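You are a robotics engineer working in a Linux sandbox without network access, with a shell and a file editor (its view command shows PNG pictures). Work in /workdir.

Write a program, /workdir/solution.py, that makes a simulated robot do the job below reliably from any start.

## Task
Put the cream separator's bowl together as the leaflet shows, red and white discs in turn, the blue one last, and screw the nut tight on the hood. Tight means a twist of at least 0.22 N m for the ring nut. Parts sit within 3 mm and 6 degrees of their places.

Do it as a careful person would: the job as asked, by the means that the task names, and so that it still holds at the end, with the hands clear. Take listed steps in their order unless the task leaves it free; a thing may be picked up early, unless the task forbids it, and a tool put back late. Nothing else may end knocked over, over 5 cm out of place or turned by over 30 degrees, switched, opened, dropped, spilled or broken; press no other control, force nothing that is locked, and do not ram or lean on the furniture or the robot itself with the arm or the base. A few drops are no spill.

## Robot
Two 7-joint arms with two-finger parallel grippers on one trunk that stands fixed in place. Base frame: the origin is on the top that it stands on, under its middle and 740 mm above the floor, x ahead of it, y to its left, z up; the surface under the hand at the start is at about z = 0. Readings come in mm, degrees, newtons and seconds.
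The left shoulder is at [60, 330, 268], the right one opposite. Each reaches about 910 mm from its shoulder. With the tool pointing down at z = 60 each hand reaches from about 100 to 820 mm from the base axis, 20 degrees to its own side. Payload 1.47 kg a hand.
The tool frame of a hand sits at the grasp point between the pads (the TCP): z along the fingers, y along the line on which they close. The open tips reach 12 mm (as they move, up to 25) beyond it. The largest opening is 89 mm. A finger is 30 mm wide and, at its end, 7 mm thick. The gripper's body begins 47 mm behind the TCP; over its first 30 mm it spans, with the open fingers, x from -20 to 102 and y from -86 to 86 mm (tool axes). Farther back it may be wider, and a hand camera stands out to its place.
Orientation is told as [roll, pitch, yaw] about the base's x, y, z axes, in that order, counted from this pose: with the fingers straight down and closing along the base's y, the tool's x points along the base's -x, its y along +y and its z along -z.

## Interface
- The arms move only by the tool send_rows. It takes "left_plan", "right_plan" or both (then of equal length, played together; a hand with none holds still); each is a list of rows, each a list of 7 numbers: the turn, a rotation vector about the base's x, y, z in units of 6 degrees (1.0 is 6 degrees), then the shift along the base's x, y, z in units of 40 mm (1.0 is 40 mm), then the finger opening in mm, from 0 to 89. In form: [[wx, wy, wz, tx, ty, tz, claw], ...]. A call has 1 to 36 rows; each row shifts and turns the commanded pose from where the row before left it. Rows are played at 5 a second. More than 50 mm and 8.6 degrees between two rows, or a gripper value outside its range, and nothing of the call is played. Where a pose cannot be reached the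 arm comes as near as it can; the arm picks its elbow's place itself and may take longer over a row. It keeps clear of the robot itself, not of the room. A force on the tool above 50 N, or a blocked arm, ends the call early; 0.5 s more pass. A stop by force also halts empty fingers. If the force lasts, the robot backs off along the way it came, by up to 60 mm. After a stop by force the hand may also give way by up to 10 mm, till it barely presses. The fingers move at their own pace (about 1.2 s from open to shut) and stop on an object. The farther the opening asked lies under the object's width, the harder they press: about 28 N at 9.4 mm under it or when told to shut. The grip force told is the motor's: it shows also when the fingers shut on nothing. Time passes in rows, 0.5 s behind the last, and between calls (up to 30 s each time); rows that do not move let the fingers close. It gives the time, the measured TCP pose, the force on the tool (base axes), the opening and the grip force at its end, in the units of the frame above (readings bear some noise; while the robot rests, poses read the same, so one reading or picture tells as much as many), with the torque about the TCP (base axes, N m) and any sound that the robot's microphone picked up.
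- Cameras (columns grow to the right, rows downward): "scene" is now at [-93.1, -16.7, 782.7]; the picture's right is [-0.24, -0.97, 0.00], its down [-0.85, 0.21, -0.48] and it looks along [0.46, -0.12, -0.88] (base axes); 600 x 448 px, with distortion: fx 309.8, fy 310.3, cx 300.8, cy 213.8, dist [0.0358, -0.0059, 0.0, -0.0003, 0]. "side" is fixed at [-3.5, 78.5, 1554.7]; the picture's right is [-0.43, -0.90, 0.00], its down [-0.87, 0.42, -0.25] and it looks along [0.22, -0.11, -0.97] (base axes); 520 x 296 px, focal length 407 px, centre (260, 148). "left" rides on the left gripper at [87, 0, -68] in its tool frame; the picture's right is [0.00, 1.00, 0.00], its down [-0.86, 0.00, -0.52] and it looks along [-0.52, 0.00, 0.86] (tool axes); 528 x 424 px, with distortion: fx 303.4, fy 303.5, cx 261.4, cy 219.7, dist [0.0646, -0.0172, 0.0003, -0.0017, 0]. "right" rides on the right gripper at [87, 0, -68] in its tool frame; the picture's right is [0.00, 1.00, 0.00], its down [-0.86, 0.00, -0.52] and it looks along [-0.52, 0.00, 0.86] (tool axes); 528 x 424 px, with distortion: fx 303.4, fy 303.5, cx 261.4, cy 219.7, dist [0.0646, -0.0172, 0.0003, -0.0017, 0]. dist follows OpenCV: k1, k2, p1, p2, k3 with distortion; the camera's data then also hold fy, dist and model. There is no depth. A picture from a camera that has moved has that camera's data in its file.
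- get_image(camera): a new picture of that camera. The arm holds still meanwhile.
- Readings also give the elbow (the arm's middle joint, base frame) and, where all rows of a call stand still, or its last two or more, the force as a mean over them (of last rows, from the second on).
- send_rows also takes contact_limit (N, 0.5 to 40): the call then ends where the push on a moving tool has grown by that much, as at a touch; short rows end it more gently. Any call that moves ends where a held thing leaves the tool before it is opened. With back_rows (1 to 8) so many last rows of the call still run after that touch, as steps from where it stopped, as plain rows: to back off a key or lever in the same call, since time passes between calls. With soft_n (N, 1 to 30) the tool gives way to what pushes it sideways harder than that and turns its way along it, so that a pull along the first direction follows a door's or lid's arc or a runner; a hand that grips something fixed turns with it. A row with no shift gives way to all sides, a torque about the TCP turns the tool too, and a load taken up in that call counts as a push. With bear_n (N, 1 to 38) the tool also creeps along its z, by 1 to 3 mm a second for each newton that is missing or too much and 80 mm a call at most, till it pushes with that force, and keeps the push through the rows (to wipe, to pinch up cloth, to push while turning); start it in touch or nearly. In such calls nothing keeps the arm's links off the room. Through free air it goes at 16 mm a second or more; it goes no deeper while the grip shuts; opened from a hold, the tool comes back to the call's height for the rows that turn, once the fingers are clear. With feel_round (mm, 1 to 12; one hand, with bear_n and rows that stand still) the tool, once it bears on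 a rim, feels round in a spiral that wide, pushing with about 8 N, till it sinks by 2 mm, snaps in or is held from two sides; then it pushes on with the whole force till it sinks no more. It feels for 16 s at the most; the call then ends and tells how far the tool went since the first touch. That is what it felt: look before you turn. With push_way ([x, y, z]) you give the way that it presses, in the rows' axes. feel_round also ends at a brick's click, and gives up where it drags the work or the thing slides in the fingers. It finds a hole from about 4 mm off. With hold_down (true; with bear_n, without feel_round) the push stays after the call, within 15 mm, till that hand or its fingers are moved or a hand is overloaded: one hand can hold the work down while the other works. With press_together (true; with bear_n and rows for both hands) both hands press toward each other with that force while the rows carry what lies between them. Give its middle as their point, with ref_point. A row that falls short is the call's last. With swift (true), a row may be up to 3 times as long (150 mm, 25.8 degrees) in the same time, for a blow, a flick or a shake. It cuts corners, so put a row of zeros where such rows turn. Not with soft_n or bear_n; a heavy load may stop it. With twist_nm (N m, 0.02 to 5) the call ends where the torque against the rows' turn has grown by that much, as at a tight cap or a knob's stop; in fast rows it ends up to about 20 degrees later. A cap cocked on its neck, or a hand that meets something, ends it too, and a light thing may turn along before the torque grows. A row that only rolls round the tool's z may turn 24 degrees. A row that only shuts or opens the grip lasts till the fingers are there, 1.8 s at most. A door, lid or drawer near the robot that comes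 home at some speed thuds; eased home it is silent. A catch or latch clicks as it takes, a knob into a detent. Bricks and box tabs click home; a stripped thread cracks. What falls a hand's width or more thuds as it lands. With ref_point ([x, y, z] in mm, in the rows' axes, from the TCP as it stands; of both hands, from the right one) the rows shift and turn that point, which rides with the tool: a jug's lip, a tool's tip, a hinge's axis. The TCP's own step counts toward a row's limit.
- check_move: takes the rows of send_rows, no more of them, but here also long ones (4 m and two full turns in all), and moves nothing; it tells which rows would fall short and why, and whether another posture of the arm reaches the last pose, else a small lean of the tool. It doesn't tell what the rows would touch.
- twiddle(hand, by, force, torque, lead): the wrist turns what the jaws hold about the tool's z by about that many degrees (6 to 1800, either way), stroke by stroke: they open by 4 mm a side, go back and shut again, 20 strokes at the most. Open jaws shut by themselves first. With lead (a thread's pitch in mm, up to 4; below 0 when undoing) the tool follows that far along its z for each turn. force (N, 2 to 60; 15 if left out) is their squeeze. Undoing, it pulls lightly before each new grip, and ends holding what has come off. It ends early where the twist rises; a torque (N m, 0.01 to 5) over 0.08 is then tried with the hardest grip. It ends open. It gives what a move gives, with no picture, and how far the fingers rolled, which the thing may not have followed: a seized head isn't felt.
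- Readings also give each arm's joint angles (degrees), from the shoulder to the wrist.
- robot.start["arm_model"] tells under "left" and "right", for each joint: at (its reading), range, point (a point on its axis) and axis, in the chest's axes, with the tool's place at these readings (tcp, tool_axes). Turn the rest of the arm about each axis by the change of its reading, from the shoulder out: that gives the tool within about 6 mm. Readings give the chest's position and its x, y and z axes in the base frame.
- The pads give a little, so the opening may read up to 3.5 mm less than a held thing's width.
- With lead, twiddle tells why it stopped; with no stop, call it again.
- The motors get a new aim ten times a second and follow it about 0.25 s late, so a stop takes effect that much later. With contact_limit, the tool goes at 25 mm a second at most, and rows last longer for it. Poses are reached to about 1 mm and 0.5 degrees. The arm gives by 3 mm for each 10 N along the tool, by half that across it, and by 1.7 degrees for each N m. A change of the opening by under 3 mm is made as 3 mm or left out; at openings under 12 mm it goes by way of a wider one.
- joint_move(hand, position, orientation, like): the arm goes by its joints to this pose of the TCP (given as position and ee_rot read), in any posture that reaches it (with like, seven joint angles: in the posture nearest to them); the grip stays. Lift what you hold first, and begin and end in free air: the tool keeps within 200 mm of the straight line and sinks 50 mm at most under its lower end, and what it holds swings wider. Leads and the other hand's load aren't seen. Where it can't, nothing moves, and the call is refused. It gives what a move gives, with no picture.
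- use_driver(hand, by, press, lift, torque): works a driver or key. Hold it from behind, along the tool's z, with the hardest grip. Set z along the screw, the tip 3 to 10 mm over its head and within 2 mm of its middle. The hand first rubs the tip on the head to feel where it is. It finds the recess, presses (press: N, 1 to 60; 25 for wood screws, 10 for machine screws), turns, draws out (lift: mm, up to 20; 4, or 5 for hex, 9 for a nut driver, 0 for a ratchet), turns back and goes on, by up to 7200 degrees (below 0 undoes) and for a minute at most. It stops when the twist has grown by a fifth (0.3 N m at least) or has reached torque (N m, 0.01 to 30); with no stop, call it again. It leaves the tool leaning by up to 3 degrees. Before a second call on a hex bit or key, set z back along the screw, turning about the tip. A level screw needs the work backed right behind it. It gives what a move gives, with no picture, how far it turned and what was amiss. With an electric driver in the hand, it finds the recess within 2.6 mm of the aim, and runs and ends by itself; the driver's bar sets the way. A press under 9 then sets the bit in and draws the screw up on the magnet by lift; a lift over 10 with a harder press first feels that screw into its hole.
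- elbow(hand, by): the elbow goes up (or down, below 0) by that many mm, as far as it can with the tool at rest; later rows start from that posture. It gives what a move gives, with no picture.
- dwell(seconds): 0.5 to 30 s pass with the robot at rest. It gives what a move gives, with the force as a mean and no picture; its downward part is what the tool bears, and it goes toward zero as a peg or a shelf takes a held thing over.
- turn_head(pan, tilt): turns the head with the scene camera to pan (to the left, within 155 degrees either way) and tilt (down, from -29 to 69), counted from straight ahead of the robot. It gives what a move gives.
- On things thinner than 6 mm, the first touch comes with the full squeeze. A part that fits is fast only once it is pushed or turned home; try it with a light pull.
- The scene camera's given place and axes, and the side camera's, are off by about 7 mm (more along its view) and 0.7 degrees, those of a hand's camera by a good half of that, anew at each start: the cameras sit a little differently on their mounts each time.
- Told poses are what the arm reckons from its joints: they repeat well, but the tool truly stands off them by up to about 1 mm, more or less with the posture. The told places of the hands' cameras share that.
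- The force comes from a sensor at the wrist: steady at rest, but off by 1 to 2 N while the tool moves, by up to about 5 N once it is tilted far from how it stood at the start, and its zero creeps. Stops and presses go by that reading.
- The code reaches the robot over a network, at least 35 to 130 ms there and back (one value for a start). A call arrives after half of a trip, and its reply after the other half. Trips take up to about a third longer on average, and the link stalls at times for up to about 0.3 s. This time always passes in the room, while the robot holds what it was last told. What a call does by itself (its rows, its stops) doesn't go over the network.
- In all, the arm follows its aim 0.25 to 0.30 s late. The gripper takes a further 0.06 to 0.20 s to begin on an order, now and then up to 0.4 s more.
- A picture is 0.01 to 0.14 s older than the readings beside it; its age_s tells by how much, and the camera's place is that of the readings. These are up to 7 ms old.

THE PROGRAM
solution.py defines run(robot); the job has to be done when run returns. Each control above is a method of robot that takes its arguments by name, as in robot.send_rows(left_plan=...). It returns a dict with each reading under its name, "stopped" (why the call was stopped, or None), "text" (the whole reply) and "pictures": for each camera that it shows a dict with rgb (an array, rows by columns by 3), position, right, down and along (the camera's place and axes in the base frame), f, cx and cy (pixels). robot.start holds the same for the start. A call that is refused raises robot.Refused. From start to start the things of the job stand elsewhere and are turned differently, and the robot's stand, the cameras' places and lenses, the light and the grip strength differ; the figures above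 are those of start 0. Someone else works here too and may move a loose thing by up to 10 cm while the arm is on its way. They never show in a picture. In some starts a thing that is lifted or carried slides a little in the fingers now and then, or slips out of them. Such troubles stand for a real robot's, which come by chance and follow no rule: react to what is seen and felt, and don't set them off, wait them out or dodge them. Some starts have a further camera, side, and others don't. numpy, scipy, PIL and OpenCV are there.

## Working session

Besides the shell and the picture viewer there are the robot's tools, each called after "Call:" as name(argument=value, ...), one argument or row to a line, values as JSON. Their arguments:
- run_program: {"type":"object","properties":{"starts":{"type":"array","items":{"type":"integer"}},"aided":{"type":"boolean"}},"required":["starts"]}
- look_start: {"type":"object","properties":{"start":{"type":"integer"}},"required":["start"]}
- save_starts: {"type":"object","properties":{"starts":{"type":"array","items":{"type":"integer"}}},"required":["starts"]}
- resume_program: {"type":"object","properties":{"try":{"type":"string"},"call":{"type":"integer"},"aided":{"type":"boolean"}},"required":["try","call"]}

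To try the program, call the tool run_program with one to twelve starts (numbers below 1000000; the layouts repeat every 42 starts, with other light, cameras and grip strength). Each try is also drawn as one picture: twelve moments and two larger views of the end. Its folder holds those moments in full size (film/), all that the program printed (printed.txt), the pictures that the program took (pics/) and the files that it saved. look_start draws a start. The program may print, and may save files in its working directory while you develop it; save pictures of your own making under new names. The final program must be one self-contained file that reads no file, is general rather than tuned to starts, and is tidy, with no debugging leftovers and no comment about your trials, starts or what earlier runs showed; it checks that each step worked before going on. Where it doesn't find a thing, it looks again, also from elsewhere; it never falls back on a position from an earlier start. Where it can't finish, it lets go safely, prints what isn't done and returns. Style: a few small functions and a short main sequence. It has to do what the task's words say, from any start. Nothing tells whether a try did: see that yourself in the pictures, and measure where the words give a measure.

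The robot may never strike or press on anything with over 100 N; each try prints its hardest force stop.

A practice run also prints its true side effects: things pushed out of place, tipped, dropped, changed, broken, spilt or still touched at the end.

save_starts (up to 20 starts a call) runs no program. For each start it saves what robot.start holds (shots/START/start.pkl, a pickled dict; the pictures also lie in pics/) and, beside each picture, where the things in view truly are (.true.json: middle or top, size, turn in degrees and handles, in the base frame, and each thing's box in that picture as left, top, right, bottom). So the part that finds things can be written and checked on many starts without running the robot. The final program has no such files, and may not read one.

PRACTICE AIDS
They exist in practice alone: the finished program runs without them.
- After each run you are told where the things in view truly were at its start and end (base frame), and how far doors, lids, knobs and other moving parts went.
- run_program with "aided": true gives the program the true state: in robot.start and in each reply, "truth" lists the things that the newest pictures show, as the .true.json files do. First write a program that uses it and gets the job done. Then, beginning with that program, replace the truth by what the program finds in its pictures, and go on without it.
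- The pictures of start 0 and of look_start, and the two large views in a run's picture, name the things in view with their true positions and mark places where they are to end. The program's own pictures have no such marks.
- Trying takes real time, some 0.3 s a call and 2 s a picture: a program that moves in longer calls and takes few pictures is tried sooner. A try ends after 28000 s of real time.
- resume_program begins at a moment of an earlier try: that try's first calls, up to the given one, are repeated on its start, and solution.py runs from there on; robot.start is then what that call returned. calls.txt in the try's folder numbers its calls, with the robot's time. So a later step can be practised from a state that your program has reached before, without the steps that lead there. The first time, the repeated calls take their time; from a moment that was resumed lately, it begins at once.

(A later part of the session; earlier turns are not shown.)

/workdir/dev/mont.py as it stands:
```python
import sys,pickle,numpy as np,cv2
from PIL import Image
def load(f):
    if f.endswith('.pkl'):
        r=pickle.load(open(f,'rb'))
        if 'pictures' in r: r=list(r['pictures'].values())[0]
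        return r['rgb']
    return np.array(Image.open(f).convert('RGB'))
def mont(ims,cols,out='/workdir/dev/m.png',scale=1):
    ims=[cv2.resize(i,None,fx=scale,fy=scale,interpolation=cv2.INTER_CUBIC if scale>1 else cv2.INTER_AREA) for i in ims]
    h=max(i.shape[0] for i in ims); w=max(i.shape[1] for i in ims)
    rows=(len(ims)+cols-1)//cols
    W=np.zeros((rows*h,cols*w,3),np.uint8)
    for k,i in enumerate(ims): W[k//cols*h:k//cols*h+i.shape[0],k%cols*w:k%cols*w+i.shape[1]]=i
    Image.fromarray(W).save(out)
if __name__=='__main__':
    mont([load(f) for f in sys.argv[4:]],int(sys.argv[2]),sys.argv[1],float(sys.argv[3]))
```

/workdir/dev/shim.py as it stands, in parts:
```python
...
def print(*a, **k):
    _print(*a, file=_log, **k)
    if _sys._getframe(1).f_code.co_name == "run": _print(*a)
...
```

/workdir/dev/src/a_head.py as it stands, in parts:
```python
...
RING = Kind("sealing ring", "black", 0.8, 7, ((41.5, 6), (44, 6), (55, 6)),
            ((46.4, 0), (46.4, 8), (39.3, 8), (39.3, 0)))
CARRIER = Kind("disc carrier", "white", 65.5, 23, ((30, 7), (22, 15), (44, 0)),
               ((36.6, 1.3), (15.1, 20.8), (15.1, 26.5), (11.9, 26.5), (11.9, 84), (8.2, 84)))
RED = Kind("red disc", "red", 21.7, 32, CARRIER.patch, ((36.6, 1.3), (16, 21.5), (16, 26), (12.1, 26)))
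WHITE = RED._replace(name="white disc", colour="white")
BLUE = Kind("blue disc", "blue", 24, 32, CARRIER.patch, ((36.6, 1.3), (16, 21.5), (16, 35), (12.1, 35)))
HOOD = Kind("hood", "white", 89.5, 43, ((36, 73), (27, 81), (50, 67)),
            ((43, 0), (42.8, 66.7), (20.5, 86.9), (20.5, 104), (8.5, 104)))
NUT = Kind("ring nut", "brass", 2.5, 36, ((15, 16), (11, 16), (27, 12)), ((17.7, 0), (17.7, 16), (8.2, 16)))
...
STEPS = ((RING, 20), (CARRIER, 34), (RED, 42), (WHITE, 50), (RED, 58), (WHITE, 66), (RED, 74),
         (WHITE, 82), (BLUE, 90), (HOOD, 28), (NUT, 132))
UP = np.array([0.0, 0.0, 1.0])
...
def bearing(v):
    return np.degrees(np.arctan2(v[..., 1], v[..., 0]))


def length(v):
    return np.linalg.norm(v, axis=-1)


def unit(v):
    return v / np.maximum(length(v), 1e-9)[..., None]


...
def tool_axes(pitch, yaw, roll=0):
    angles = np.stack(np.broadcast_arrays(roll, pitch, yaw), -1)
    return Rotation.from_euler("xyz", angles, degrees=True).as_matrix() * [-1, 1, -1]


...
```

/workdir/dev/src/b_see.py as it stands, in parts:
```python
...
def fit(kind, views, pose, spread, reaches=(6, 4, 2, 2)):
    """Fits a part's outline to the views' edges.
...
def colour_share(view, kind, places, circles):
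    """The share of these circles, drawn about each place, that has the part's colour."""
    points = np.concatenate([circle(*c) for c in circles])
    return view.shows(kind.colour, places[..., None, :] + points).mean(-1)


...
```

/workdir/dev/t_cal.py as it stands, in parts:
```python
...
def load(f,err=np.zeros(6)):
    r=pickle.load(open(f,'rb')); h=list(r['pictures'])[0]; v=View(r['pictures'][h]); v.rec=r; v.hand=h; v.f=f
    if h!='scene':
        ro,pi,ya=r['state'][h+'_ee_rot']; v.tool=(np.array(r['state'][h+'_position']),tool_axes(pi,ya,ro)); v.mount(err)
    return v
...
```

```bash
cd /workdir; cat > dev/lg <<'EOF'
#!/bin/bash
# lg RUN [grep pattern] 
sed -E 's/ +/ /g; s/\[ /[/g; s/ \]/]/g; s/\.0([],)])/\1/g; s/stopped in row [0-9]+ \((left|right) hand\): /STOP /' /workdir/runs/$1/log.txt | grep -E "${2:-.}" | cut -c1-${W:-260}
EOF
chmod +x dev/lg; echo == 1; dev/lg 013_start1 | grep -v -E "follow" | head -50 | cut -c1-200 | grep -v "view p"; dev/lg 013_start1 | tail -4; echo == 2; dev/lg 013_start2 | grep -A28 -m1 "plan hood"; echo == 3;  W=600 dev/lg 013_start3 | tail -5;  echo == 12; W=500 dev/lg 013_start12 | grep -A40 -m1 "plan disc carrier" | grep -v follow
```

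```text
== 1
cal [-2.7 -0.9 2. 0. -0.3 -0. 329.6 -100.4] 0.939830929885629
cal [4.1 1.9 -8.9 -0.2 0.1 0. 329.5 -99.8] 0.9481296758104738
wall (np.float64(0), np.float64(794)) leaflet (array([556., -92., 0.]), np.float64(3))
 bowl base [329.4 -97.6 0.] 6.5
 sealing ring [207.9 16.8 0.] 6.3
 white disc [285.4 -255.6 0.] 4.8
 white disc [557.4 268.5 0.] 4.2
 red disc [309.6 181.7 0.] 3.8
 white disc [473.8 -316.3 0.] 3.8
 blue disc [460.9 365.9 0.] 3.6
 hood [279.4 -463.6 0.] 3.5
 white disc [348.4 23.6 0.] 3.2
 red disc [450.5 19.1 0.] 3.1
 ring nut [96.9 -177.5 0.] 3.0
 red disc [295. 328. 0.] 2.7
 ring nut [254. -820. 0.] 0.3
 bowl base [329.4 -97.6 0.] inf
plan sealing ring [207.9 16.8 0.] left [-13.6 -42.8 27.2] [187.5 55.7 28.8 45. 40.3] 1.8021674601961628
seen [203.8 17.7 0.] 4.929640289459124
[84] pick>slide t140 l [218.3 85.7 73.] [0.2 45. 40.6] F [-0.3 0.2 0.4] w 24.3 J [31 -2 -1 155 51 59 -149] E [95 310 563] 
again [204.6 17.2 0.] 2.6832815729997486
[86] pick>slide t143 l [182.9 56.7 29.5] [0.3 45. 40.6] F [-0.1 0.1 0.2] w 24.3 J [36 6 4 156 64 50 -156] E [123 279 555] 
[87] pick>set_fingers t145 l [183. 56.6 29.5] [0.2 45. 40.1] F [0. 0.1 0.2] w 6.3 J [36 6 4 156 64 50 -156] E [123 279 554] 
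hold [-14.4 -43.2 27.2]
[88] pick>slide t147 l [184.2 56.3 188.8] [0.3 45. 40.6] F [-0.1 0. 0.1] w 6.3 J [33 -25 2 154 47 72 -129] E [-5 369 556] 
goal [288.4 -114.9 62.4 45. 122.1]
[93] put_on>lower>slide t158 l [288.5 -115. 60.6] [0.3 45.1 122.] F [0.7 0.1 1.1] w 6.3 J [-40 -43 113 137 143 24 -104] E [-73 154 468] STOP CONTACT
[95] put_on>let_go>set_fingers t159 l [288. -115.4 60.8] [0.4 45.1 122.] F [-0.6 -1.1 1.4] w 13.5 J [-40 -43 113 137 143 24 -104] E [-73 155 468] 
[106] survey>travel>follow t175 l [215.2 533.9 336.3] [0.2 5.1 179.1] F [0.3 0.2 0.3] w 14.1 J [46 -53 -48 120 143 -94 -176] E [-61 511 471] left hand out of reach, approached as far as the arm can: row 1
[107] find>survey>view p025 []
[108] survey>travel>follow t176 l [221.1 532.7 336.4] [-0.2 5.6 177.5] F [0.4 0.2 0.3] w 14.1 J [48 -54 -48 120 142 -95 -176] E [-57 517 468] left hand out of reach, approached as far as the arm can: row 1 (row 1: joint 6, 7 at its end (1 is at the shoulder); 
[109] survey>travel>follow t177 l [221. 532.8 336.4] [-0.2 5.7 177.5] F [0.4 0.4 0.2] w 14.1 J [48 -54 -48 120 142 -95 -176] E [-58 516 468] left hand out of reach, approached as far as the arm can: row 1
== 2
plan hood [354.1 -202.4 0.] right [-0. 0. 114.1] [354.1 -202.4 114.1 0. 203.5] 27.421650241232285
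[308] pick>travel>follow t497 r [249.6 -386.2 268.6] [-0.1 -0.3 -169.4] F [0. 0.7 -0.5] w 88.8 J [-30 -60 8 153 7 87 -36] E [-134 -212 460] 
[309] pick>travel>follow t499 r [354. -202.3 199.3] [0.1 0.2 -156.4] F [-0.3 0.6 -0.6] w 88.8 J [-21 -37 40 147 25 65 -22] E [-62 -249 527] 
[310] pick>travel>follow t500 r [354.1 -202.6 199.7] [0. 0.3 -156.5] F [-0.1 1. -0.6] w 88.8 J [-5 -31 26 148 15 61 -13] E [-49 -298 543] right hand out of reach, approached as far as the arm can: row 1
[311] pick>look_closely>view p073 [('bowl hood', [346, -205, 52], 0, 0)]
seen [346. -205.2 0.] 1.6744689169543152
[312] pick>slide t503 r [345.7 -205.2 159.] [0. 0.2 -156.5] F [-0.2 0.9 -0.6] w 60.9 J [-4 -30 27 154 16 54 -13] E [-42 -299 546] 
[313] pick>view p074 [('bowl hood', [346, -205, 52], 0, 0)]
again [345.5 -205.2 0.] 1.3732709186001928
[314] pick>slide t506 r [345.7 -205.3 114.7] [-0.2 -0.2 -156.5] F [0. 0.6 -0.9] w 60.9 J [-4 -23 29 157 16 44 -12] E [-10 -299 556] 
[315] pick>set_fingers t507 r [345.8 -205.2 114.8] [0.3 -0.4 -156.5] F [0.2 1. -0.4] w 43.2 J [-4 -23 30 157 16 44 -12] E [-9 -299 556] 
hold [1. -0.6 114.8]
[316] pick>slide t510 r [346.5 -205.5 273.6] [-0.2 0. -156.8] F [0.1 0.7 -2.5] w 43.2 J [-5 -36 22 139 13 75 -13] E [-70 -299 534] 
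[318] put_on>travel>follow t511 r [315.6 -108.1 274.1] [0.2 0.1 -139.4] F [0. 0.5 -0.8] w 28.8 J [4 -32 30 135 16 74 -15] E [-60 -312 540] heard: thud | STOP the held thing left the tool
[319] put_on>view p075 []
goal [279.6 -50.8 142.8 0. 231.8]
[320] put_on>view p076 []
[321] put_on>let_go>set_fingers t513 r [315.8 -108.1 274.] [0.1 0.2 -139.4] F [0. 0.6 -1.] w 56.7 J [4 -32 30 135 16 74 -15] E [-60 -312 540] 
[322] put_on>let_go>slide t514 r [315.8 -108.1 274.] [0.1 0.2 -139.4] F [-0.1 0.6 -1.1] w 56.7 J [4 -32 30 135 16 74 -15] E [-60 -312 540] 
[323] put_on>view p077 []
[324] survey>park>follow t516 r [261.2 -368.9 311.3] [0.1 0.1 -161.9] F [-0.1 0.9 -0.9] w 56.7 J [-10 -56 -1 145 -1 91 -28] E [-150 -294 476] 
[325] survey>park>follow t518 r [173.2 -575.1 350.6] [0.1 0. 175.1] F [-0.1 0.9 -1.] w 56.7 J [-22 -47 -26 130 -19 94 -37] E [-118 -281 501] 
[326] survey>park>follow t519 r [173.9 -574.2 350.4] [0.1 -0.1 175.2] F [0. 0.9 -0.9] w 56.7 J [-40 -43 -15 131 -10 90 -47] E [-72 -236 518] right hand out of reach, approached as far as the arm can: row 1
[327] find>survey>head_view p078 
[328] survey>travel>follow t522 l [306.4 682.6 370.5] [0.1 25. 144.9] F [0.8 0.4 -0.2] w 45.9 J [-17 -10 -46 104 17 87 -99] E [33 362 563] 
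[329] find>survey>view p079 []
[330] survey>travel>follow t524 l [432.4 544.2 369.8] [-0.2 25.1 119.9] F [0.6 0.1 -0.2] w 45.9 J [-6 -9 -34 104 20 87 -101] E [55 359 564] 
[331] survey>travel>follow t526 l [487.8 367.9 370.] [0.1 24.7 95.1] F [0.2 0.2 0.] w 45.9 J [5 -7 -22 104 22 89 -103] E [72 349 565] 
[332] find>survey>view p080 []
== 3
goal [281.6 51.2 172.2 -27. 239.8]
[339] put_on>lower>slide t534 r [281.6 50.9 173.4] [-0.1 -26.8 -119.8] F [0.1 -0.2 -0.1] w 35.3 J [50 20 12 100 -3 88 2] E [147 -210 526] STOP CONTACT
[340] put_on>view p081 [('bowl hood', [279, 51, 80], 0, 28), ('ring nut', [280, 50, 150], 0, 142)]
[341] _run_code>put_on t556 r [288.1 68.2 183.9] [17.1 -21.1 -160.5] F [-0.2 0.2 -0.2] w 0.0 J [52 23 10 93 -3 91 40] E [152 -197 518] fingers rolled: 86.0 | strokes: 2 | stopped: the grip shut on nothing
[342] put_on>let_go>set_fingers t557 r [288.1 68.1 183.8] [17.1 -21.1 -160.5] F [-0.1 -0.1 -0.3] w 50.4 J [52 23 10 94 -3 91 40] E [152 -198 518] 
== 12
plan disc carrier [308.4 -55.5 0.] right [-0. 0. 90.1] [308.4 -55.5 90.1 0. 227.9] 26.82821694014639
[99] pick>look_closely>view p022 [('disc carrier', [317, -48, 42], 0, 0)]
seen [317.2 -47.9 0.] 4.466547352135516
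[100] pick>slide t165 r [316.6 -47.7 135.6] [0. 0.1 -132.] F [-0.1 0. 0.3] w 40.5 J [25 -10 22 143 5 46 -4] E [50 -313 565] 
[101] pick>view p023 [('disc carrier', [317, -48, 42], 0, 0)]
again [317.4 -47.7 0.] 4.466547352135516
[102] pick>slide t168 r [317.5 -47.7 89.6] [0. 0. -132.5] F [-0.1 0.3 0.1] w 40.5 J [25 -3 23 146 2 37 -1] E [81 -298 563] 
[103] pick>set_fingers t169 r [317.5 -47.7 89.7] [0. 0. -132.5] F [-0.1 0.4 0.1] w 22.8 J [25 -3 23 146 2 37 -1] E [81 -298 563] 
hold [-0.3 -0. 89.7]
[104] pick>slide t172 r [317.7 -47.7 250.2] [0.2 -0.2 -132.] F [0.2 0.4 -0.8] w 22.4 J [25 -19 20 131 7 67 -6] E [10 -334 561] 
[107] put_on>view p024 [('sealing ring', [375, -191, 24], 0, 20), ('disc carrier', [375, -191, 196], 0, 154)]
goal [375.1 -190.8 123.7 0. 203.8]
[108] put_on>lower>slide t179 r [375.2 -191. 129.3] [-0.1 0. -156.4] F [-0.1 -0.1 0.7] w 22.4 J [14 -16 10 151 4 45 -3] E [29 -328 564] STOP CONTACT
[109] put_on>lower t197 r [374.1 -190.3 129.2] [0.4 0.2 -156.6] F [2.5 -0.7 2.] w 22.4 J [14 -16 10 151 4 45 -2] E [27 -328 564] the right tool went since the first touch: [-1.1, 0.5, -0.2]
[110] put_on>lower>slide t198 r [374.1 -190.4 129.2] [0.4 0.2 -156.6] F [0.7 0.2 0.7] w 22.4 J [14 -16 10 151 4 45 -2] E [27 -328 564] STOP CONTACT
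[111] put_on>lower t215 r [375.2 -190. 129.] [0.5 -0.6 -156.3] F [-1.3 -12.9 7.4] w 22.4 J [14 -15 10 150 3 46 -2] E [31 -327 564] the right tool went since the first touch: [0.7, 0.5, -0.2]
[112] put_on>lower>slide t216 r [374.9 -190.1 128.5] [0.6 -0.5 -156.4] F [0.6 0.3 -0.6] w 22.4 J [14 -15 11 150 3 45 -2] E [31 -327 564] STOP CONTACT
[113] put_on>lower t233 r [375.6 -191.1 128.6] [-0.2 -0.2 -156.5] F [-2. 1.7 4.5] w 22.4 J [14 -15 10 150 4 45 -3] E [31 -328 564] the right tool went since the first touch: [0.3, -1.1, -0.1]
[114] put_on>lower>slide t234 r [375.3 -191.3 128.5] [-0.1 -0.3 -156.5] F [-0.2 2.7 -0.2] w 22.4 J [14 -16 10 150 4 45 -3] E [30 -328 564] STOP CONTACT
[115] put_on>lower t248 r [375.1 -191.4 128.4] [0.1 -0.4 -157.1] F [-0.1 1.2 0.8] w 22.4 J [14 -15 10 150 4 45 -2] E [31 -328 564] the right tool went since the first touch: [-0.2, -0.1, -0.3] | STOP it sank and bears again, or is held from two sides
[116] put_on>view p025 [('sealing ring', [375, -191, 24], 0, 20), ('disc carrier', [375, -191, 76], 0, 34)]
[117] put_on>let_go>set_fingers t250 r [375.1 -191.4 128.3] [0.1 -0.4 -157.1] F [-0.1 0.3 0.] w 36.9 J [14 -15 10 150 4 45 -2] E [31 -328 564] 
[118] put_on>let_go>slide t251 r [374.6 -191.2 219.7] [0.1 -0.4 -157.1] F [0. 0.1 -0.3] w 36.9 J [14 -24 9 141 4 63 -3] E [-12 -339 557] 
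[119] put_on>view p026 [('sealing ring', [375, -191, 24], 0, 20), ('disc carrier', [375, -191, 76], 0, 34)]
[123] find>survey>head_view p027 
[126] find>survey>view p028 []
[130] find>survey>view p029 []
```

```bash
cd /workdir/dev; python3 mont.py m.png 3 1.1 ../runs/013_start2/p07[3458]_*.pkl ../runs/013_start12/p024*.pkl ../runs/013_start1/p021*.pkl; cat > held.py <<'EOF'
from t_cal import *
NAME={'sealing ring':RING,'disc carrier':CARRIER,'ribbed disc':RED,'smooth disc':WHITE,'cream disc':BLUE,'bowl hood':HOOD,'ring nut':NUT}
for d in sys.argv[1:]:
    for f in sorted(glob.glob(f'../runs/{d}/p0*.pkl')):
        r=pickle.load(open(f,'rb')); h=list(r['pictures'])[0]
        if h=='scene': continue
        ro,pi,ya=r['state'][h+'_ee_rot']; p=np.array(r['state'][h+'_position'])
        for t in r['truth']:
            if t['name'] in NAME and t['foot_top_z'][0]>145:
                print(d,f[-14:],t['name'],((np.array(t['centre'])-p)@tool_axes(pi,ya,ro)).round(1),t['tilt'],round(pi),r['state'][h+'_grip_width'])
EOF
python3 held.py 013_start2 013_start3 013_start12; python3 -c "
import pickle
r=pickle.load(open('/workdir/runs/013_start2/p078_scene.pkl','rb')); print([t for t in r['truth'] if 'hood' in t['name']])"; ./lg 013_start1 | sed -n '/^\[88\]/,/^\[106\]/p' | cut -c1-200
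```

```text
013_start2 /p030_left.pkl sealing ring [-11.7  43.1  21.3] 1 45 7.5
013_start2 /p035_left.pkl disc carrier [-1.2 -0.5 47.6] 0 0 23.1
013_start2 /p040_left.pkl ribbed disc [14.9 -0.4 34.7] 1 -27 30.9
013_start2 p045_right.pkl smooth disc [14.2 -1.1 34.3] 0 -27 30.3
013_start2 /p050_left.pkl ribbed disc [ 0.  -0.2 33.4] 1 0 32.1
013_start2 /p055_left.pkl smooth disc [-1.   0.2 32.6] 1 0 31.2
013_start2 p060_right.pkl ribbed disc [-1.6 -0.4 33.6] 0 0 30.9
013_start2 /p065_left.pkl smooth disc [-0.1 -0.3 32.4] 0 0 31.5
013_start2 /p070_left.pkl cream disc [-0.   0.3 31.3] 0 0 32.1
013_start3 /p030_left.pkl sealing ring [-12.3 -42.1  22.9] 1 45 6.5
013_start3 p035_right.pkl disc carrier [-0.5 -0.5 47.5] 0 0 22.3
013_start3 p040_right.pkl ribbed disc [ 0.  -0.3 33.7] 1 0 31.7
013_start3 /p045_left.pkl smooth disc [ 1.2 -0.2 32.9] 0 0 31.2
013_start3 /p050_left.pkl ribbed disc [ 1.2 -0.9 33.8] 0 0 31.9
013_start3 /p055_left.pkl smooth disc [ 0.2 -0.5 33.4] 0 0 30.7
013_start3 /p060_left.pkl ribbed disc [16.7 -1.2 33.6] 0 -27 30.7
013_start3 /p065_left.pkl smooth disc [ 1.2 -0.1 32.6] 0 0 31.9
013_start3 /p070_left.pkl cream disc [ 1.5 -0.7 31. ] 0 0 31.9
013_start3 p075_right.pkl bowl hood [-0.4 -1.5 62.2] 1 0 43.9
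013_start3 p080_right.pkl ring nut [ 8.4 -0.3 22.1] 0 -27 36.0
013_start12 p019_right.pkl sealing ring [-13.   42.7  21.6] 0 45 6.5
013_start12 p024_right.pkl disc carrier [-0.2 -0.2 53.9] 0 0 22.4
[{'name': 'bowl hood', 'centre': [369.0, -283.0, 44.0], 'size': [88.0, 88.0, 104.0], 'yaw': 59.0, 'tilt': 90, 'foot_top_z': [-12.0, 100.0]}]
[88] pick>slide t147 l [184.2 56.3 188.8] [0.3 45. 40.6] F [-0.1 0. 0.1] w 6.3 J [33 -25 2 154 47 72 -129] E [-5 369 556] 
[90] put_on>travel>follow t149 l [233.4 -30.5 259.3] [0. 44.8 81.3] F [0.2 0.3 0.2] w 6.3 J [32 -36 18 154 66 47 -91] E [-59 385 535] 
[91] put_on>travel>follow t152 l [289. -114.7 189.3] [-0.6 45. 121.9] F [0.6 -0.1 0.4] w 6.3 J [-18 -11 93 135 116 -4 -97] E [21 262 555] 
[92] put_on>view p021 [('sealing ring', [330, -100, 164], 0, 159)]
goal [288.4 -114.9 62.4 45. 122.1]
[93] put_on>lower>slide t158 l [288.5 -115. 60.6] [0.3 45.1 122.] F [0.7 0.1 1.1] w 6.3 J [-40 -43 113 137 143 24 -104] E [-73 154 468] STOP CONTACT
[94] put_on>view p022 [('sealing ring', [330, -100, 34], 0, 30)]
[95] put_on>let_go>set_fingers t159 l [288. -115.4 60.8] [0.4 45.1 122.] F [-0.6 -1.1 1.4] w 13.5 J [-40 -43 113 137 143 24 -104] E [-73 155 468] 
[96] put_on>let_go>slide t161 l [288.6 -114.7 218.5] [-0.3 45.3 121.9] F [0.8 0. 0.5] w 14.1 J [11 -3 63 128 135 -14 -123] E [61 282 562] 
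[97] put_on>view p023 [('sealing ring', [329, -100, 24], 0, 20)]
[98] survey>park>follow t164 l [356.4 142.1 250.6] [0.2 34.5 137.] F [0.5 0. 0.4] w 14.1 J [86 -36 -36 140 142 -40 -151] E [82 468 531] 
[99] survey>park>follow t166 l [356.2 141.6 250.4] [0.1 34.5 137.] F [0.7 0. 0.4] w 14.1 J [69 -29 -29 137 161 -35 -172] E [47 433 547] left hand out of reach, approached as far as the arm can: row 1
[100] survey>park>follow t168 l [310.6 397.5 298.5] [0. 17.5 160.2] F [0.5 0.1 0.3] w 14.1 J [71 -59 -42 133 138 -81 -158] E [16 560 452] 
[101] survey>park>follow t169 l [310.6 397.2 299.] [0. 17.4 160.2] F [0.6 0.3 0.2] w 14.1 J [54 -47 -40 131 150 -71 -175] E [-22 501 497] left hand out of reach, approached as far as the arm can: row 
[102] survey>park>follow t171 l [212.7 532.5 336.5] [0.2 4.6 179.6] F [0.3 0. 0.3] w 14.1 J [45 -53 -48 120 143 -95 -175] E [-62 509 472] left hand out of reach, approached as far as the arm can: row 
[103] survey>park>follow t172 l [213.1 532. 336.5] [0.1 4.6 179.5] F [0.3 0. 0.2] w 14.1 J [45 -53 -48 120 143 -95 -175] E [-62 509 472] left hand out of reach, approached as far as the arm can: row 1
[104] find>survey>head_view p024 
[105] survey>travel>follow t174 l [215.3 534. 336.4] [0.2 5.1 179.1] F [0.3 0.2 0.4] w 14.1 J [46 -53 -48 120 143 -94 -176] E [-61 511 471] left hand out of reach, approached as far as the arm can: ro
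[106] survey>travel>follow t175 l [215.2 533.9 336.3] [0.2 5.1 179.1] F [0.3 0.2 0.3] w 14.1 J [46 -53 -48 120 143 -94 -176] E [-61 511 471] left hand out of reach, approached as far as the arm can: r
```

View /workdir/dev/m.png

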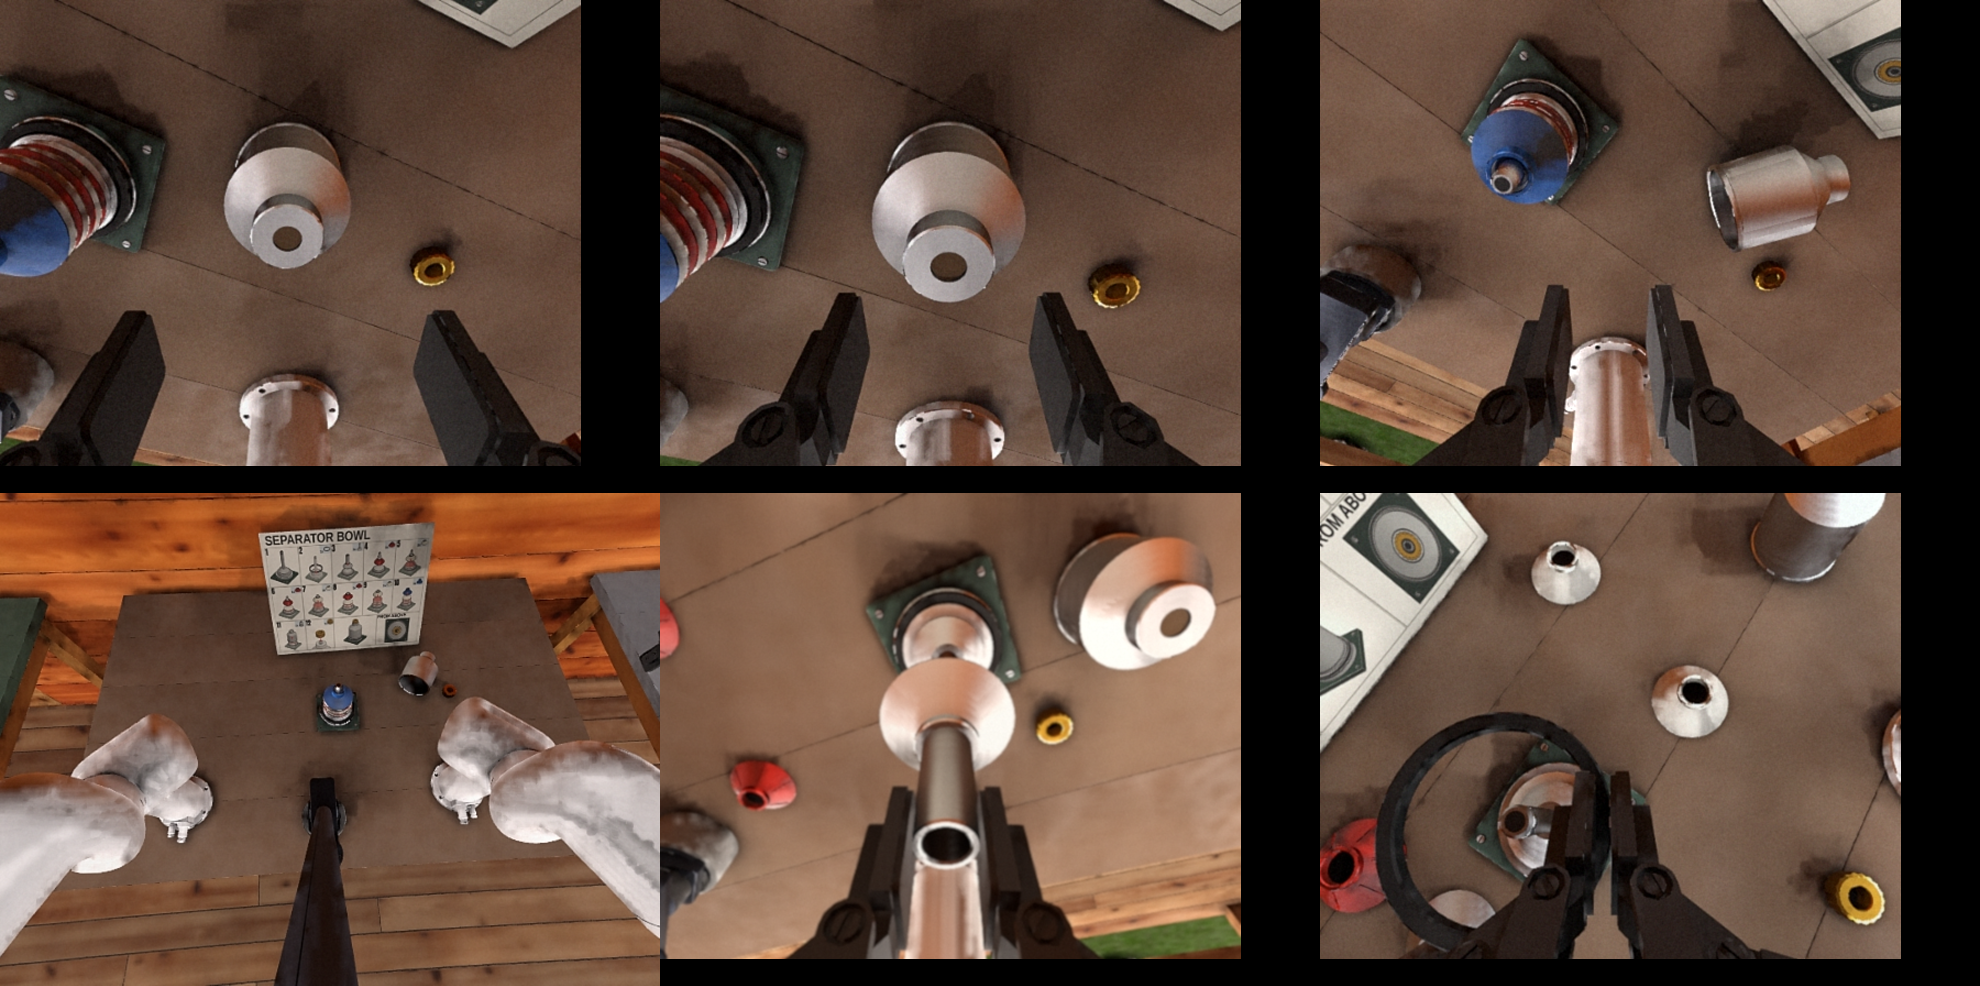

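```bash
cd /workdir/dev; cat > t_kin.py <<'EOF'
from t_cal import *
import re
def arr(s): return np.array(s.split(),float)
rows=[]
for d in sys.argv[1:]:
    for l in open(f'../runs/{d}/log.txt'):
        m=re.search(r' t\d+ ([lr]) \[(.*?)\] \[(.*?)\] F.* J \[(.*?)\] E \[(.*?)\]',l)
        if m: rows.append((m[1],*map(arr,m.groups()[1:])))
def model(p,ax,S):
    along=ax[:,2]; flange=p-247*along-S; out=unit(flange*[1,1,0]); fore=out
    for _ in range(4):
        bend=fore-along*(fore@along); wrist=flange-76*unit(bend); span=length(wrist); way=unit(wrist)
        ahead=np.clip((span**2+298**2-351**2)/(2*span),-298,298); up=unit(UP-way[2]*way); elbow=ahead*way+np.sqrt(298**2-ahead**2)*up
        f=unit(wrist-elbow); fore=0.975*f+0.221*np.cross(np.cross(up,way),f)
    return elbow+S,np.degrees(np.arccos(fore@along)),bearing(bend@ax)
for h,p,r,J,E in rows[::3]:
    e,j6,j7=model(p,tool_axes(r[1],r[2],r[0]),np.array([60,330 if h=='l' else -330,268]))
    if abs(r[1])>26 or np.random.rand()<0.04: print(h,p.round(),r.round(),J.astype(int),(E-e).round(),round(j6),round(j7))
EOF
python3 t_kin.py 013_start2 013_start12 013_start3 | head -50
cat > t_held.py <<'EOF'
from t_cal import *
import re
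NAME={'sealing ring':RING,'disc carrier':CARRIER,'ribbed disc':RED,'smooth disc':WHITE,'cream disc':BLUE,'bowl hood':HOOD,'ring nut':NUT}
def cals(d):
    c=[np.array(re.search(r'\[(.*)\]',l)[1].split(),float) for l in open(f'../runs/{d}/log.txt') if l.startswith('cal ')]
    return dict(zip(('right','left'),c))
def views(d):
    C=cals(d)
    for f in sorted(glob.glob(f'../runs/{d}/p*.pkl')):
        h=f[:-4].split('_')[-1]
        if h in C: v=load(f,C[h][:6]); v.spindle=np.r_[C[h][6:],0]; yield v
if __name__=='__main__':
  for d in sys.argv[1:]:
    for v in views(d):
        for t in v.rec['truth']:
            if t['name'] in NAME and t['foot_top_z'][0]>145:
                k=NAME[t['name']]; foot=np.r_[t['centre'][:2],t['foot_top_z'][0]]; fw=unit(v.tool[1][:,0]*[1,1,0]); out=[]
                for off in ((0,0),(0,7),(4,0)):
                    x,sh,n=fit(k,[v],lambda x,_:(foot+(x[0]+off[0])*fw+(x[1]+off[1])*UP+x[2]*v.tool[1][:,1],np.eye(3)),(4,6,1),(10,6,4,2,2)); out+=[(x+[*off,0]).round(1),round(sh,2)]
                print(d[4:],k.name,*out)
EOF
python3 t_held.py 013_start2 013_start12 013_start3
```

```text
l [274. -51. 200.] [  0.  -0. 119.] [ 28  -5  32 127   4  58  -3] [-12.  -7.  -0.] 58 0
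l [130.  37.  28.] [-1. 45. 30.] [  46    5    5  157   66   49 -157] [2. 2. 0.] 50 -158
l [130.  37. 221.] [ 0. 45. 31.] [  43  -29    2  152   46   77 -124] [-5. -5.  0.] 76 -124
l [204.  78. 200.] [ 0. 45. 61.] [  30  -40   -1  164   50   66 -115] [ 1.  3. -1.] 67 -116
l [173.  33.  29.] [ 0. 45. 61.] [  44    1    6  163   93   41 -157] [-0.  1. -0.] 42 -158
l [321. -64.  60.] [-0. 45. 60.] [  37   18    5  132   70   46 -137] [ 4.  6. -0.] 47 -139
l [349.  16. 210.] [  0.  22. 101.] [ 27 -19  16 144  30  39 -57] [-18. -20.  -1.] 37 -52
l [146. 151.  96.] [  0. -27. 116.] [ 34 -20  31 157  10  68  -9] [-47. -22.  -5.] 67 0
l [136. 172. 210.] [ -0. -27. 116.] [ 36 -38  24 150   9  93 -13] [-75. -43. -11.] 92 1
l [281. -51. 107.] [  0. -27. 165.] [ 28  22  26 112   8  69  35] [32. 25. -3.] 71 28
r [  58. -148.  200.] [   0.  -27. -129.] [ 39 -43  31 152  24  95   4] [-114.   44.  -23.] 88 -22
r [  45. -164.   50.] [   0.  -27. -129.] [ 58 -20  25 169  25  58  10] [-42.   8.  -4.] 55 -17
r [ 164. -135.  210.] [  -0.  -27. -128.] [ 50 -25   7 143   5  89   3] [-15.   8.  -1.] 89 -6
r [281. -48. 104.] [  -0.  -27. -128.] [ 46  11   6 124  -1  72   1] [ 4. -4. -0.] 72 0
l [345. 483. 356.] [  0.   8. 138.] [-10 -34 -17 126  -2  84 -66] [-32.  56.  -5.] 84 -77
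r [364. -27. 370.] [  0.  25. -45.] [  29   -7    2  104   24   90 -105] [-1.  1. -1.] 89 105
l [325. 284. 350.] [ -0.  -0. 110.] [ 20 -41  -7 131  -4  89 -55] [ 7. 33. -1.] 89 -60
r [ 267. -312.  235.] [  0.  34. -52.] [  -9  -31   -8  146   16   93 -146] [ -8. -23.  -1.] 95 149
r [ 194. -229.   29.] [  0.  45. -13.] [  10    4    4  157   21   62 -170] [ 0. -2.  0.] 62 171
r [ 261. -211.  258.] [  0.  45. -47.] [  -1  -27   -2  143   30   98 -140] [-0. -4. -0.] 98 141
r [ 334. -208.   60.] [ -0.  45. -81.] [  -4   -1    1  157   59   54 -150] [-0. -0. -0.] 54 150
l [375. 343. 269.] [ 0. -0. 90.] [ -23  -34   17  139   10   74 -102] [  6. -58.  -6.] 73 -92
l [176. 154.  74.] [ 0. 45. 20.] [  39   -7  -13  159   32   66 -157] [ 3.  8. -0.] 67 -159
l [134. 138. 118.] [-0. 45. 20.] [  40  -23   -9  164   33   72 -147] [ 8. 16. -1.] 73 -149
l [250. 213. 257.] [ 0. 32. 67.] [  16  -49  -13  154   22   84 -109] [ 3. 66. -7.] 89 -119
l [173. 166.  74.] [-0. 45. 21.] [  16   -8    8  160   33   68 -160] [-3. -5. -1.] 67 -160
l [130. 150. 189.] [-0. 45. 21.] [  20  -36    7  160   34   92 -146] [-10. -21.  -1.] 89 -143
l [250.  83.  61.] [-0. 45. 53.] [  18    0    9  156   60   54 -150] [-0.  0. -0.] 54 -150
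r [ 251. -338.  270.] [  -0.    0. -162.] [-21 -62  11 154  10  89 -33] [13. 81. -8.] 87 20
l [ 269. -230.  199.] [ -0.  -0. 110.] [ 33  36  51  85 -29  73  17] [ 84.  25. -22.] 68 0
l [280.  51. 113.] [  0.  -0. 128.] [ 27 -12  25 150   8  42  -6] [-21. -16.  -1.] 42 0
l [236. 363.  51.] [ -0. -27. 160.] [  2 -14  -3 165 -12  56 -11] [-1.  3. -0.] 55 -12
l [312. 219. 210.] [  0. -27. 118.] [ 20 -17  13 137  -9  84 -27] [-12. -17.  -1.] 85 -24
l [280.  50. 125.] [  0. -27.  83.] [ 33   5  28 130 -18  70 -25] [10.  6. -1.] 70 -27
r [ 179. -189.  201.] [  -0.  -27. -130.] [ 46 -32   4 150   1  90  -2] [-8.  7. -1.] 89 0
r [ 160. -215.   31.] [   0.  -27. -130.] [ 44 -13   6 169   1  52  -1] [-5.  4. -1.] 51 0
r [282.  52. 192.] [   0.  -27. -120.] [50 19 11 98 -3 91  3] [12. -7. -1.] 91 0Traceback (most recent call last):
  File "/workdir/dev/t_held.py", line 19, in <module>
    x,sh,n=fit(k,[v],lambda x,_:(foot+(x[0]+off[0])*fw+(x[1]+off[1])*UP+x[2]*v.tool[1][:,1],np.eye(3)),(4,6,1),(10,6,4,2,2)); out+=[(x+[*off,0]).round(1),round(sh,2)]
           ~~~^^^^^^^^^^^^^^^^^^^^^^^^^^^^^^^^^^^^^^^^^^^^^^^^^^^^^^^^^^^^^^^^^^^^^^^^^^^^^^^^^^^^^^^^^^^^^^^^^^^^^^^^^^^^^^
  File "<string>", line 206, in fit
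  File "<string>", line 145, in unhidden
TypeError: unsupported operand type(s) for /: 'NoneType' and 'int'
```

```bash
cd /workdir/dev; sed -i "s/; v.mount(err)$/; v.mount(err); v.opening=r['state'][h+'_grip_width']/" t_cal.py; python3 t_held.py 013_start2 013_start12 013_start3
```

```text
start2 sealing ring [-0.1 -0.9  0.6] 0.82 [-0.3 -0.6  0.4] 0.77 [-0.  -1.1  0.7] 0.83
start2 disc carrier [ 0.6 -0.4  0.6] 0.89 [ 1.8  3.6 -0. ] 0.55 [ 0.6 -0.4  0.6] 0.91
start2 red disc [0.8 1.  0.4] 0.72 [1.7 7.6 0.9] 0.15 [0.8 1.  0.4] 0.73
start2 white disc [0.6 0.  1. ] 0.71 [-1.1  7.8 -0.3] 0.17 [1.  0.1 1. ] 0.77
start2 red disc [-0.4  0.2  0.3] 0.89 [-0.4  0.3  0.3] 0.88 [-1.5 -3.1  0.6] 0.58
start2 white disc [-0.1  0.2 -0.3] 0.88 [-0.   0.3 -0.3] 0.9 [-1.7 -5.   0.1] 0.47
start2 red disc [0.1 0.1 0.6] 0.95 [0.2 0.2 0.6] 0.95 [-1.4 -4.   0.5] 0.58
start2 white disc [-0.   0.2  0.4] 0.94 [-0.   0.3  0.4] 0.91 [-0.6 -2.1  0.4] 0.61
start2 blue disc [ 0.1 -0.6 -0.1] 0.91 [1.3 3.4 0.1] 0.44 [ 0.1 -0.6 -0.1] 0.9
start12 sealing ring [0. 0. 0.] 0 [0. 7. 0.] 0 [4. 0. 0.] 0
start12 disc carrier [-0.4 -0.5 -0. ] 0.94 [-0.4 -0.5 -0. ] 0.94 [-0.4 -0.5  0. ] 0.95
start3 sealing ring [0. 0. 0.] 0 [0. 7. 0.] 0 [ 0.6 -0.  -0.1] 0
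start3 disc carrier [-0.  -0.   0.8] 0.83 [-0.   0.   0.8] 0.83 [0.  0.  0.8] 0.83
start3 red disc [-0.6 -0.3  0.4] 0.91 [-0.6 -0.3  0.4] 0.9 [-0.6 -0.3  0.4] 0.91
start3 white disc [-1.  -0.4  0.3] 0.83 [-0.9 -0.2  0.3] 0.85 [-3.1 -5.8  0.4] 0.55
start3 red disc [-0.7 -0.1  1. ] 0.82 [1.7 5.2 0.5] 0.47 [-2.4 -4.7  1. ] 0.5
start3 white disc [-0.2 -0.2  0.6] 0.83 [-0.1  0.2  0.6] 0.84 [-1.2 -2.7  0.6] 0.66
start3 red disc [0.1 0.9 1.2] 0.72 [ 1.9  8.4 -0.4] 0.24 [0.1 0.8 1.2] 0.7
start3 white disc [-1.2  0.1  0.2] 0.87 [-1.1  0.3  0.2] 0.84 [-2.2 -6.4  0.2] 0.54
start3 blue disc [-1.2 -0.5  0.8] 0.82 [1.3 5.4 0.4] 0.53 [-1.2 -0.5  0.8] 0.83
start3 hood [-0.3  1.2  1.5] 0.69 [-0.5  1.1  1.4] 0.7 [-0.3  1.2  1.5] 0.68
start3 ring nut [-5.4 -1.5  0.1] 0.73 [-2.   4.7 -1. ] 0.33 [-4.7 -1.2  0.1] 0.73
```

```bash
cd /workdir/dev; W=500 ./lg 012_start0 "rolled"; cat > t_seat.py <<'EOF'
from t_held import *
for d in sys.argv[1:]:
    prev=None
    for v in views(d):
        if v.rec['who'][-2] in ('put_on','seated') and 215<v.tool[0][2]<225 and length((v.tool[0]-v.spindle)[:2])<60:
            on=[t for t in v.rec['truth'] if t['name'] in NAME and length(np.array(t['centre'][:2])-v.spindle[:2])<4]
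            i=max([j for j,(k,s) in enumerate(STEPS) for t in on if NAME[t['name']] is k and abs(t['foot_top_z'][0]-s)<3],default=-1); out=[]
            for k,s in (STEPS[i],STEPS[min(i+1,10)],(STEPS[i][0],STEPS[i][1]-8)):
                p=v.spindle+s*UP; x,sh,n=fit(k,[v],lambda x,_:(p+x,np.eye(3)),(1,1,2),(4,2,2)); out+=[x.round(1),round(sh,2),round(colour_share(v,k,p+x,k.patch[:2]),2),'|']
            print(d[4:],STEPS[i][0].name,*out)
EOF
python3 t_seat.py 012_start0 013_start2 013_start3 013_start12 013_start1
```

```text
[244] _run_code>put_on t558 l [330.1 -199.5 162.4] [-0.1 0.8 -43.7] F [-0.6 -0.1 0.3] w 54.3 J [28 36 45 89 -26 67 -145] fingers rolled: 1060.0 | strokes: 7
[245] _run_code>put_on t630 l [330.3 -199.7 160.] [0.7 0.6 45.4] F [0.1 -0.6 -0.1] w 54.0 J [37 32 32 90 -17 64 -61] fingers rolled: 866.0 | strokes: 7 | stopped: the twist at the wrist rose to the torque asked for
start0 sealing ring [0. 0. 0.] 0 0.81 | [0. 0. 0.] 0 0.09 | [0. 0. 0.] 0 0.69 |
start0 disc carrier [-0.1 -0.1  0.1] 0.79 0.72 | [ 0.9  0.3 -2.4] 0.58 0.0 | [0.  0.  0.6] 0.57 0.66 |
start0 red disc [ 0.4 -0.1 -0.8] 0.7 0.81 | [ 1.   0.4 -2.2] 0.51 0.06 | [-0.4 -0.5  2.6] 0.58 0.81 |
start0 white disc [0.2 0.2 0. ] 0.81 0.75 | [ 0.4 -0.6 -3.6] 0.6 0.0 | [ 0.1 -0.1  1.4] 0.54 0.75 |
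start0 red disc [-0.1 -0.3 -0.8] 0.82 0.81 | [ 0.1 -0.7 -1.4] 0.42 0.09 | [-0.3  0.5  3.2] 0.72 0.81 |
start0 white disc [-0.2 -0.7 -0.4] 0.77 0.75 | [ 0.4 -0.1 -0.8] 0.24 0.03 | [ 0.6 -0.2  1.4] 0.45 0.75 |
start0 red disc [ 0.6 -0.8 -0.5] 0.74 0.81 | [ 0.  -0.  -0.2] 0.31 0.03 | [ 0.1 -0.2  1. ] 0.49 0.81 |
start0 white disc [ 0.3 -0.5 -0.4] 0.75 0.78 | [ 0.9  0.6 -1.9] 0.4 0.0 | [ 0.1 -0.3  1. ] 0.51 0.75 |
start0 blue disc [ 0.5  0.2 -0.4] 0.76 0.81 | [ 0.3 -0.6  0.4] 0.2 0.03 | [ 0.6 -0.4  0.6] 0.57 0.72 |
start0 hood [ 0.5  0.2 -0.2] 0.65 0.81 | [-0.2 -0.2  0.8] 0.19 0.0 | [ 0.5 -0.3  1.7] 0.45 0.78 |
start0 ring nut [ 0.1  0.2 -1. ] 0.81 1.0 | [ 0.1  0.2 -1. ] 0.81 1.0 | [0.6 0.  0.9] 0.51 0.97 |
start2 sealing ring [0. 0. 0.] 0 0.84 | [0. 0. 0.] 0 0.25 | [0. 0. 0.] 0 0.72 |
start2 disc carrier [-0.3  0.  -0. ] 0.78 0.81 | [ 0.3 -0.8 -1.3] 0.51 0.0 | [-0.7  0.9  1.9] 0.64 0.81 |
start2 red disc [-0.5 -0.8 -0.4] 0.48 0.88 | [-0.1 -0.2  0.5] 0.3 0.0 | [-0.4 -0.2  0.9] 0.28 0.88 |
start2 white disc [-0.9  0.1 -0.5] 0.58 0.72 | [-0.5  0.3 -0.5] 0.27 0.06 | [-0.3  0.3  1.2] 0.34 0.78 |
start2 red disc [ 0.1  0.3 -0.5] 0.74 0.78 | [ 0.2 -0.7 -1.4] 0.55 0.12 | [-0.4  0.9  1.3] 0.45 0.81 |
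start2 white disc [-0.5  0.3 -0.1] 0.8 0.88 | [ 0.1 -0.2 -4.9] 0.64 0.0 | [ 0.2 -0.4  2.7] 0.54 0.84 |
start2 red disc [ 0.1  0.1 -0.6] 0.81 0.84 | [ 0.4  1.  -0.8] 0.43 0.12 | [ 0.5 -0.1  1.3] 0.54 0.81 |
start2 white disc [-0.   0.1 -0.7] 0.86 0.75 | [ 0.5 -0.8 -1.2] 0.46 0.0 | [-0.4  1.   1.5] 0.54 0.84 |
start2 blue disc [-0.4 -0.5 -0.8] 0.82 0.75 | [-0.  -0.3  0.6] 0.2 0.0 | [-0.4  0.6  1.4] 0.46 0.78 |
start3 sealing ring [0. 0. 0.] 0 1.0 | [0. 0. 0.] 0 0.25 | [0. 0. 0.] 0 0.78 |
start3 disc carrier [ 0.3 -0.7  0.1] 0.85 0.66 | [ 0.7  0.4 -1.7] 0.5 0.0 | [1.  0.4 0.4] 0.49 0.69 |
start3 red disc [ 0.3 -1.  -0.1] 0.78 0.88 | [ 0.6  0.1 -3.7] 0.59 0.0 | [-0.2 -1.8  3.2] 0.64 0.88 |
start3 white disc [ 0.4 -0.3  0.2] 0.72 0.81 | [ 0.8 -1.1 -3.1] 0.5 0.06 | [-0.1  0.5  1.9] 0.48 0.81 |
start3 red disc [ 0.1  0.2 -0.4] 0.78 0.81 | [ 0.7 -0.3 -2. ] 0.44 0.06 | [0.4 0.1 0.3] 0.44 0.81 |
start3 white disc [0.1 0.3 0.1] 0.79 0.88 | [ 0.5 -0.5 -4.2] 0.63 0.06 | [ 0.2 -0.3  1.5] 0.49 0.78 |
start3 red disc [ 0.4  0.3 -0.6] 0.71 0.81 | [-0.2 -0.2 -0.4] 0.28 0.09 | [ 0.2 -0.4  0.4] 0.57 0.84 |
start3 white disc [ 0.  -0.1 -0.5] 0.75 0.91 | [ 0.8 -0.8 -1.4] 0.35 0.0 | [-0.4  0.1  1.3] 0.46 0.84 |
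start3 blue disc [-0.  -0.1 -0.6] 0.78 0.78 | [0.1 0.  0.6] 0.18 0.0 | [-0.5 -0.1  0.2] 0.41 0.75 |
start3 hood [0.  0.8 0.5] 0.71 0.91 | [ 0.1 -0.5  1.1] 0.15 0.0 | [0.3 0.4 3. ] 0.52 0.88 |
start12 sealing ring [0. 0. 0.] 0 0.78 | [0. 0. 0.] 0 0.31 | [0. 0. 0.] 0 0.62 |
start12 disc carrier [-0.7 -0.4 -0.3] 0.8 0.72 | [ 0.5  0.2 -1.4] 0.51 0.0 | [ 1.   0.3 -0.1] 0.55 0.69 |
start1 sealing ring [0. 0. 0.] 0 0.78 | [0. 0. 0.] 0 0.25 | [0. 0. 0.] 0 0.62 |
```

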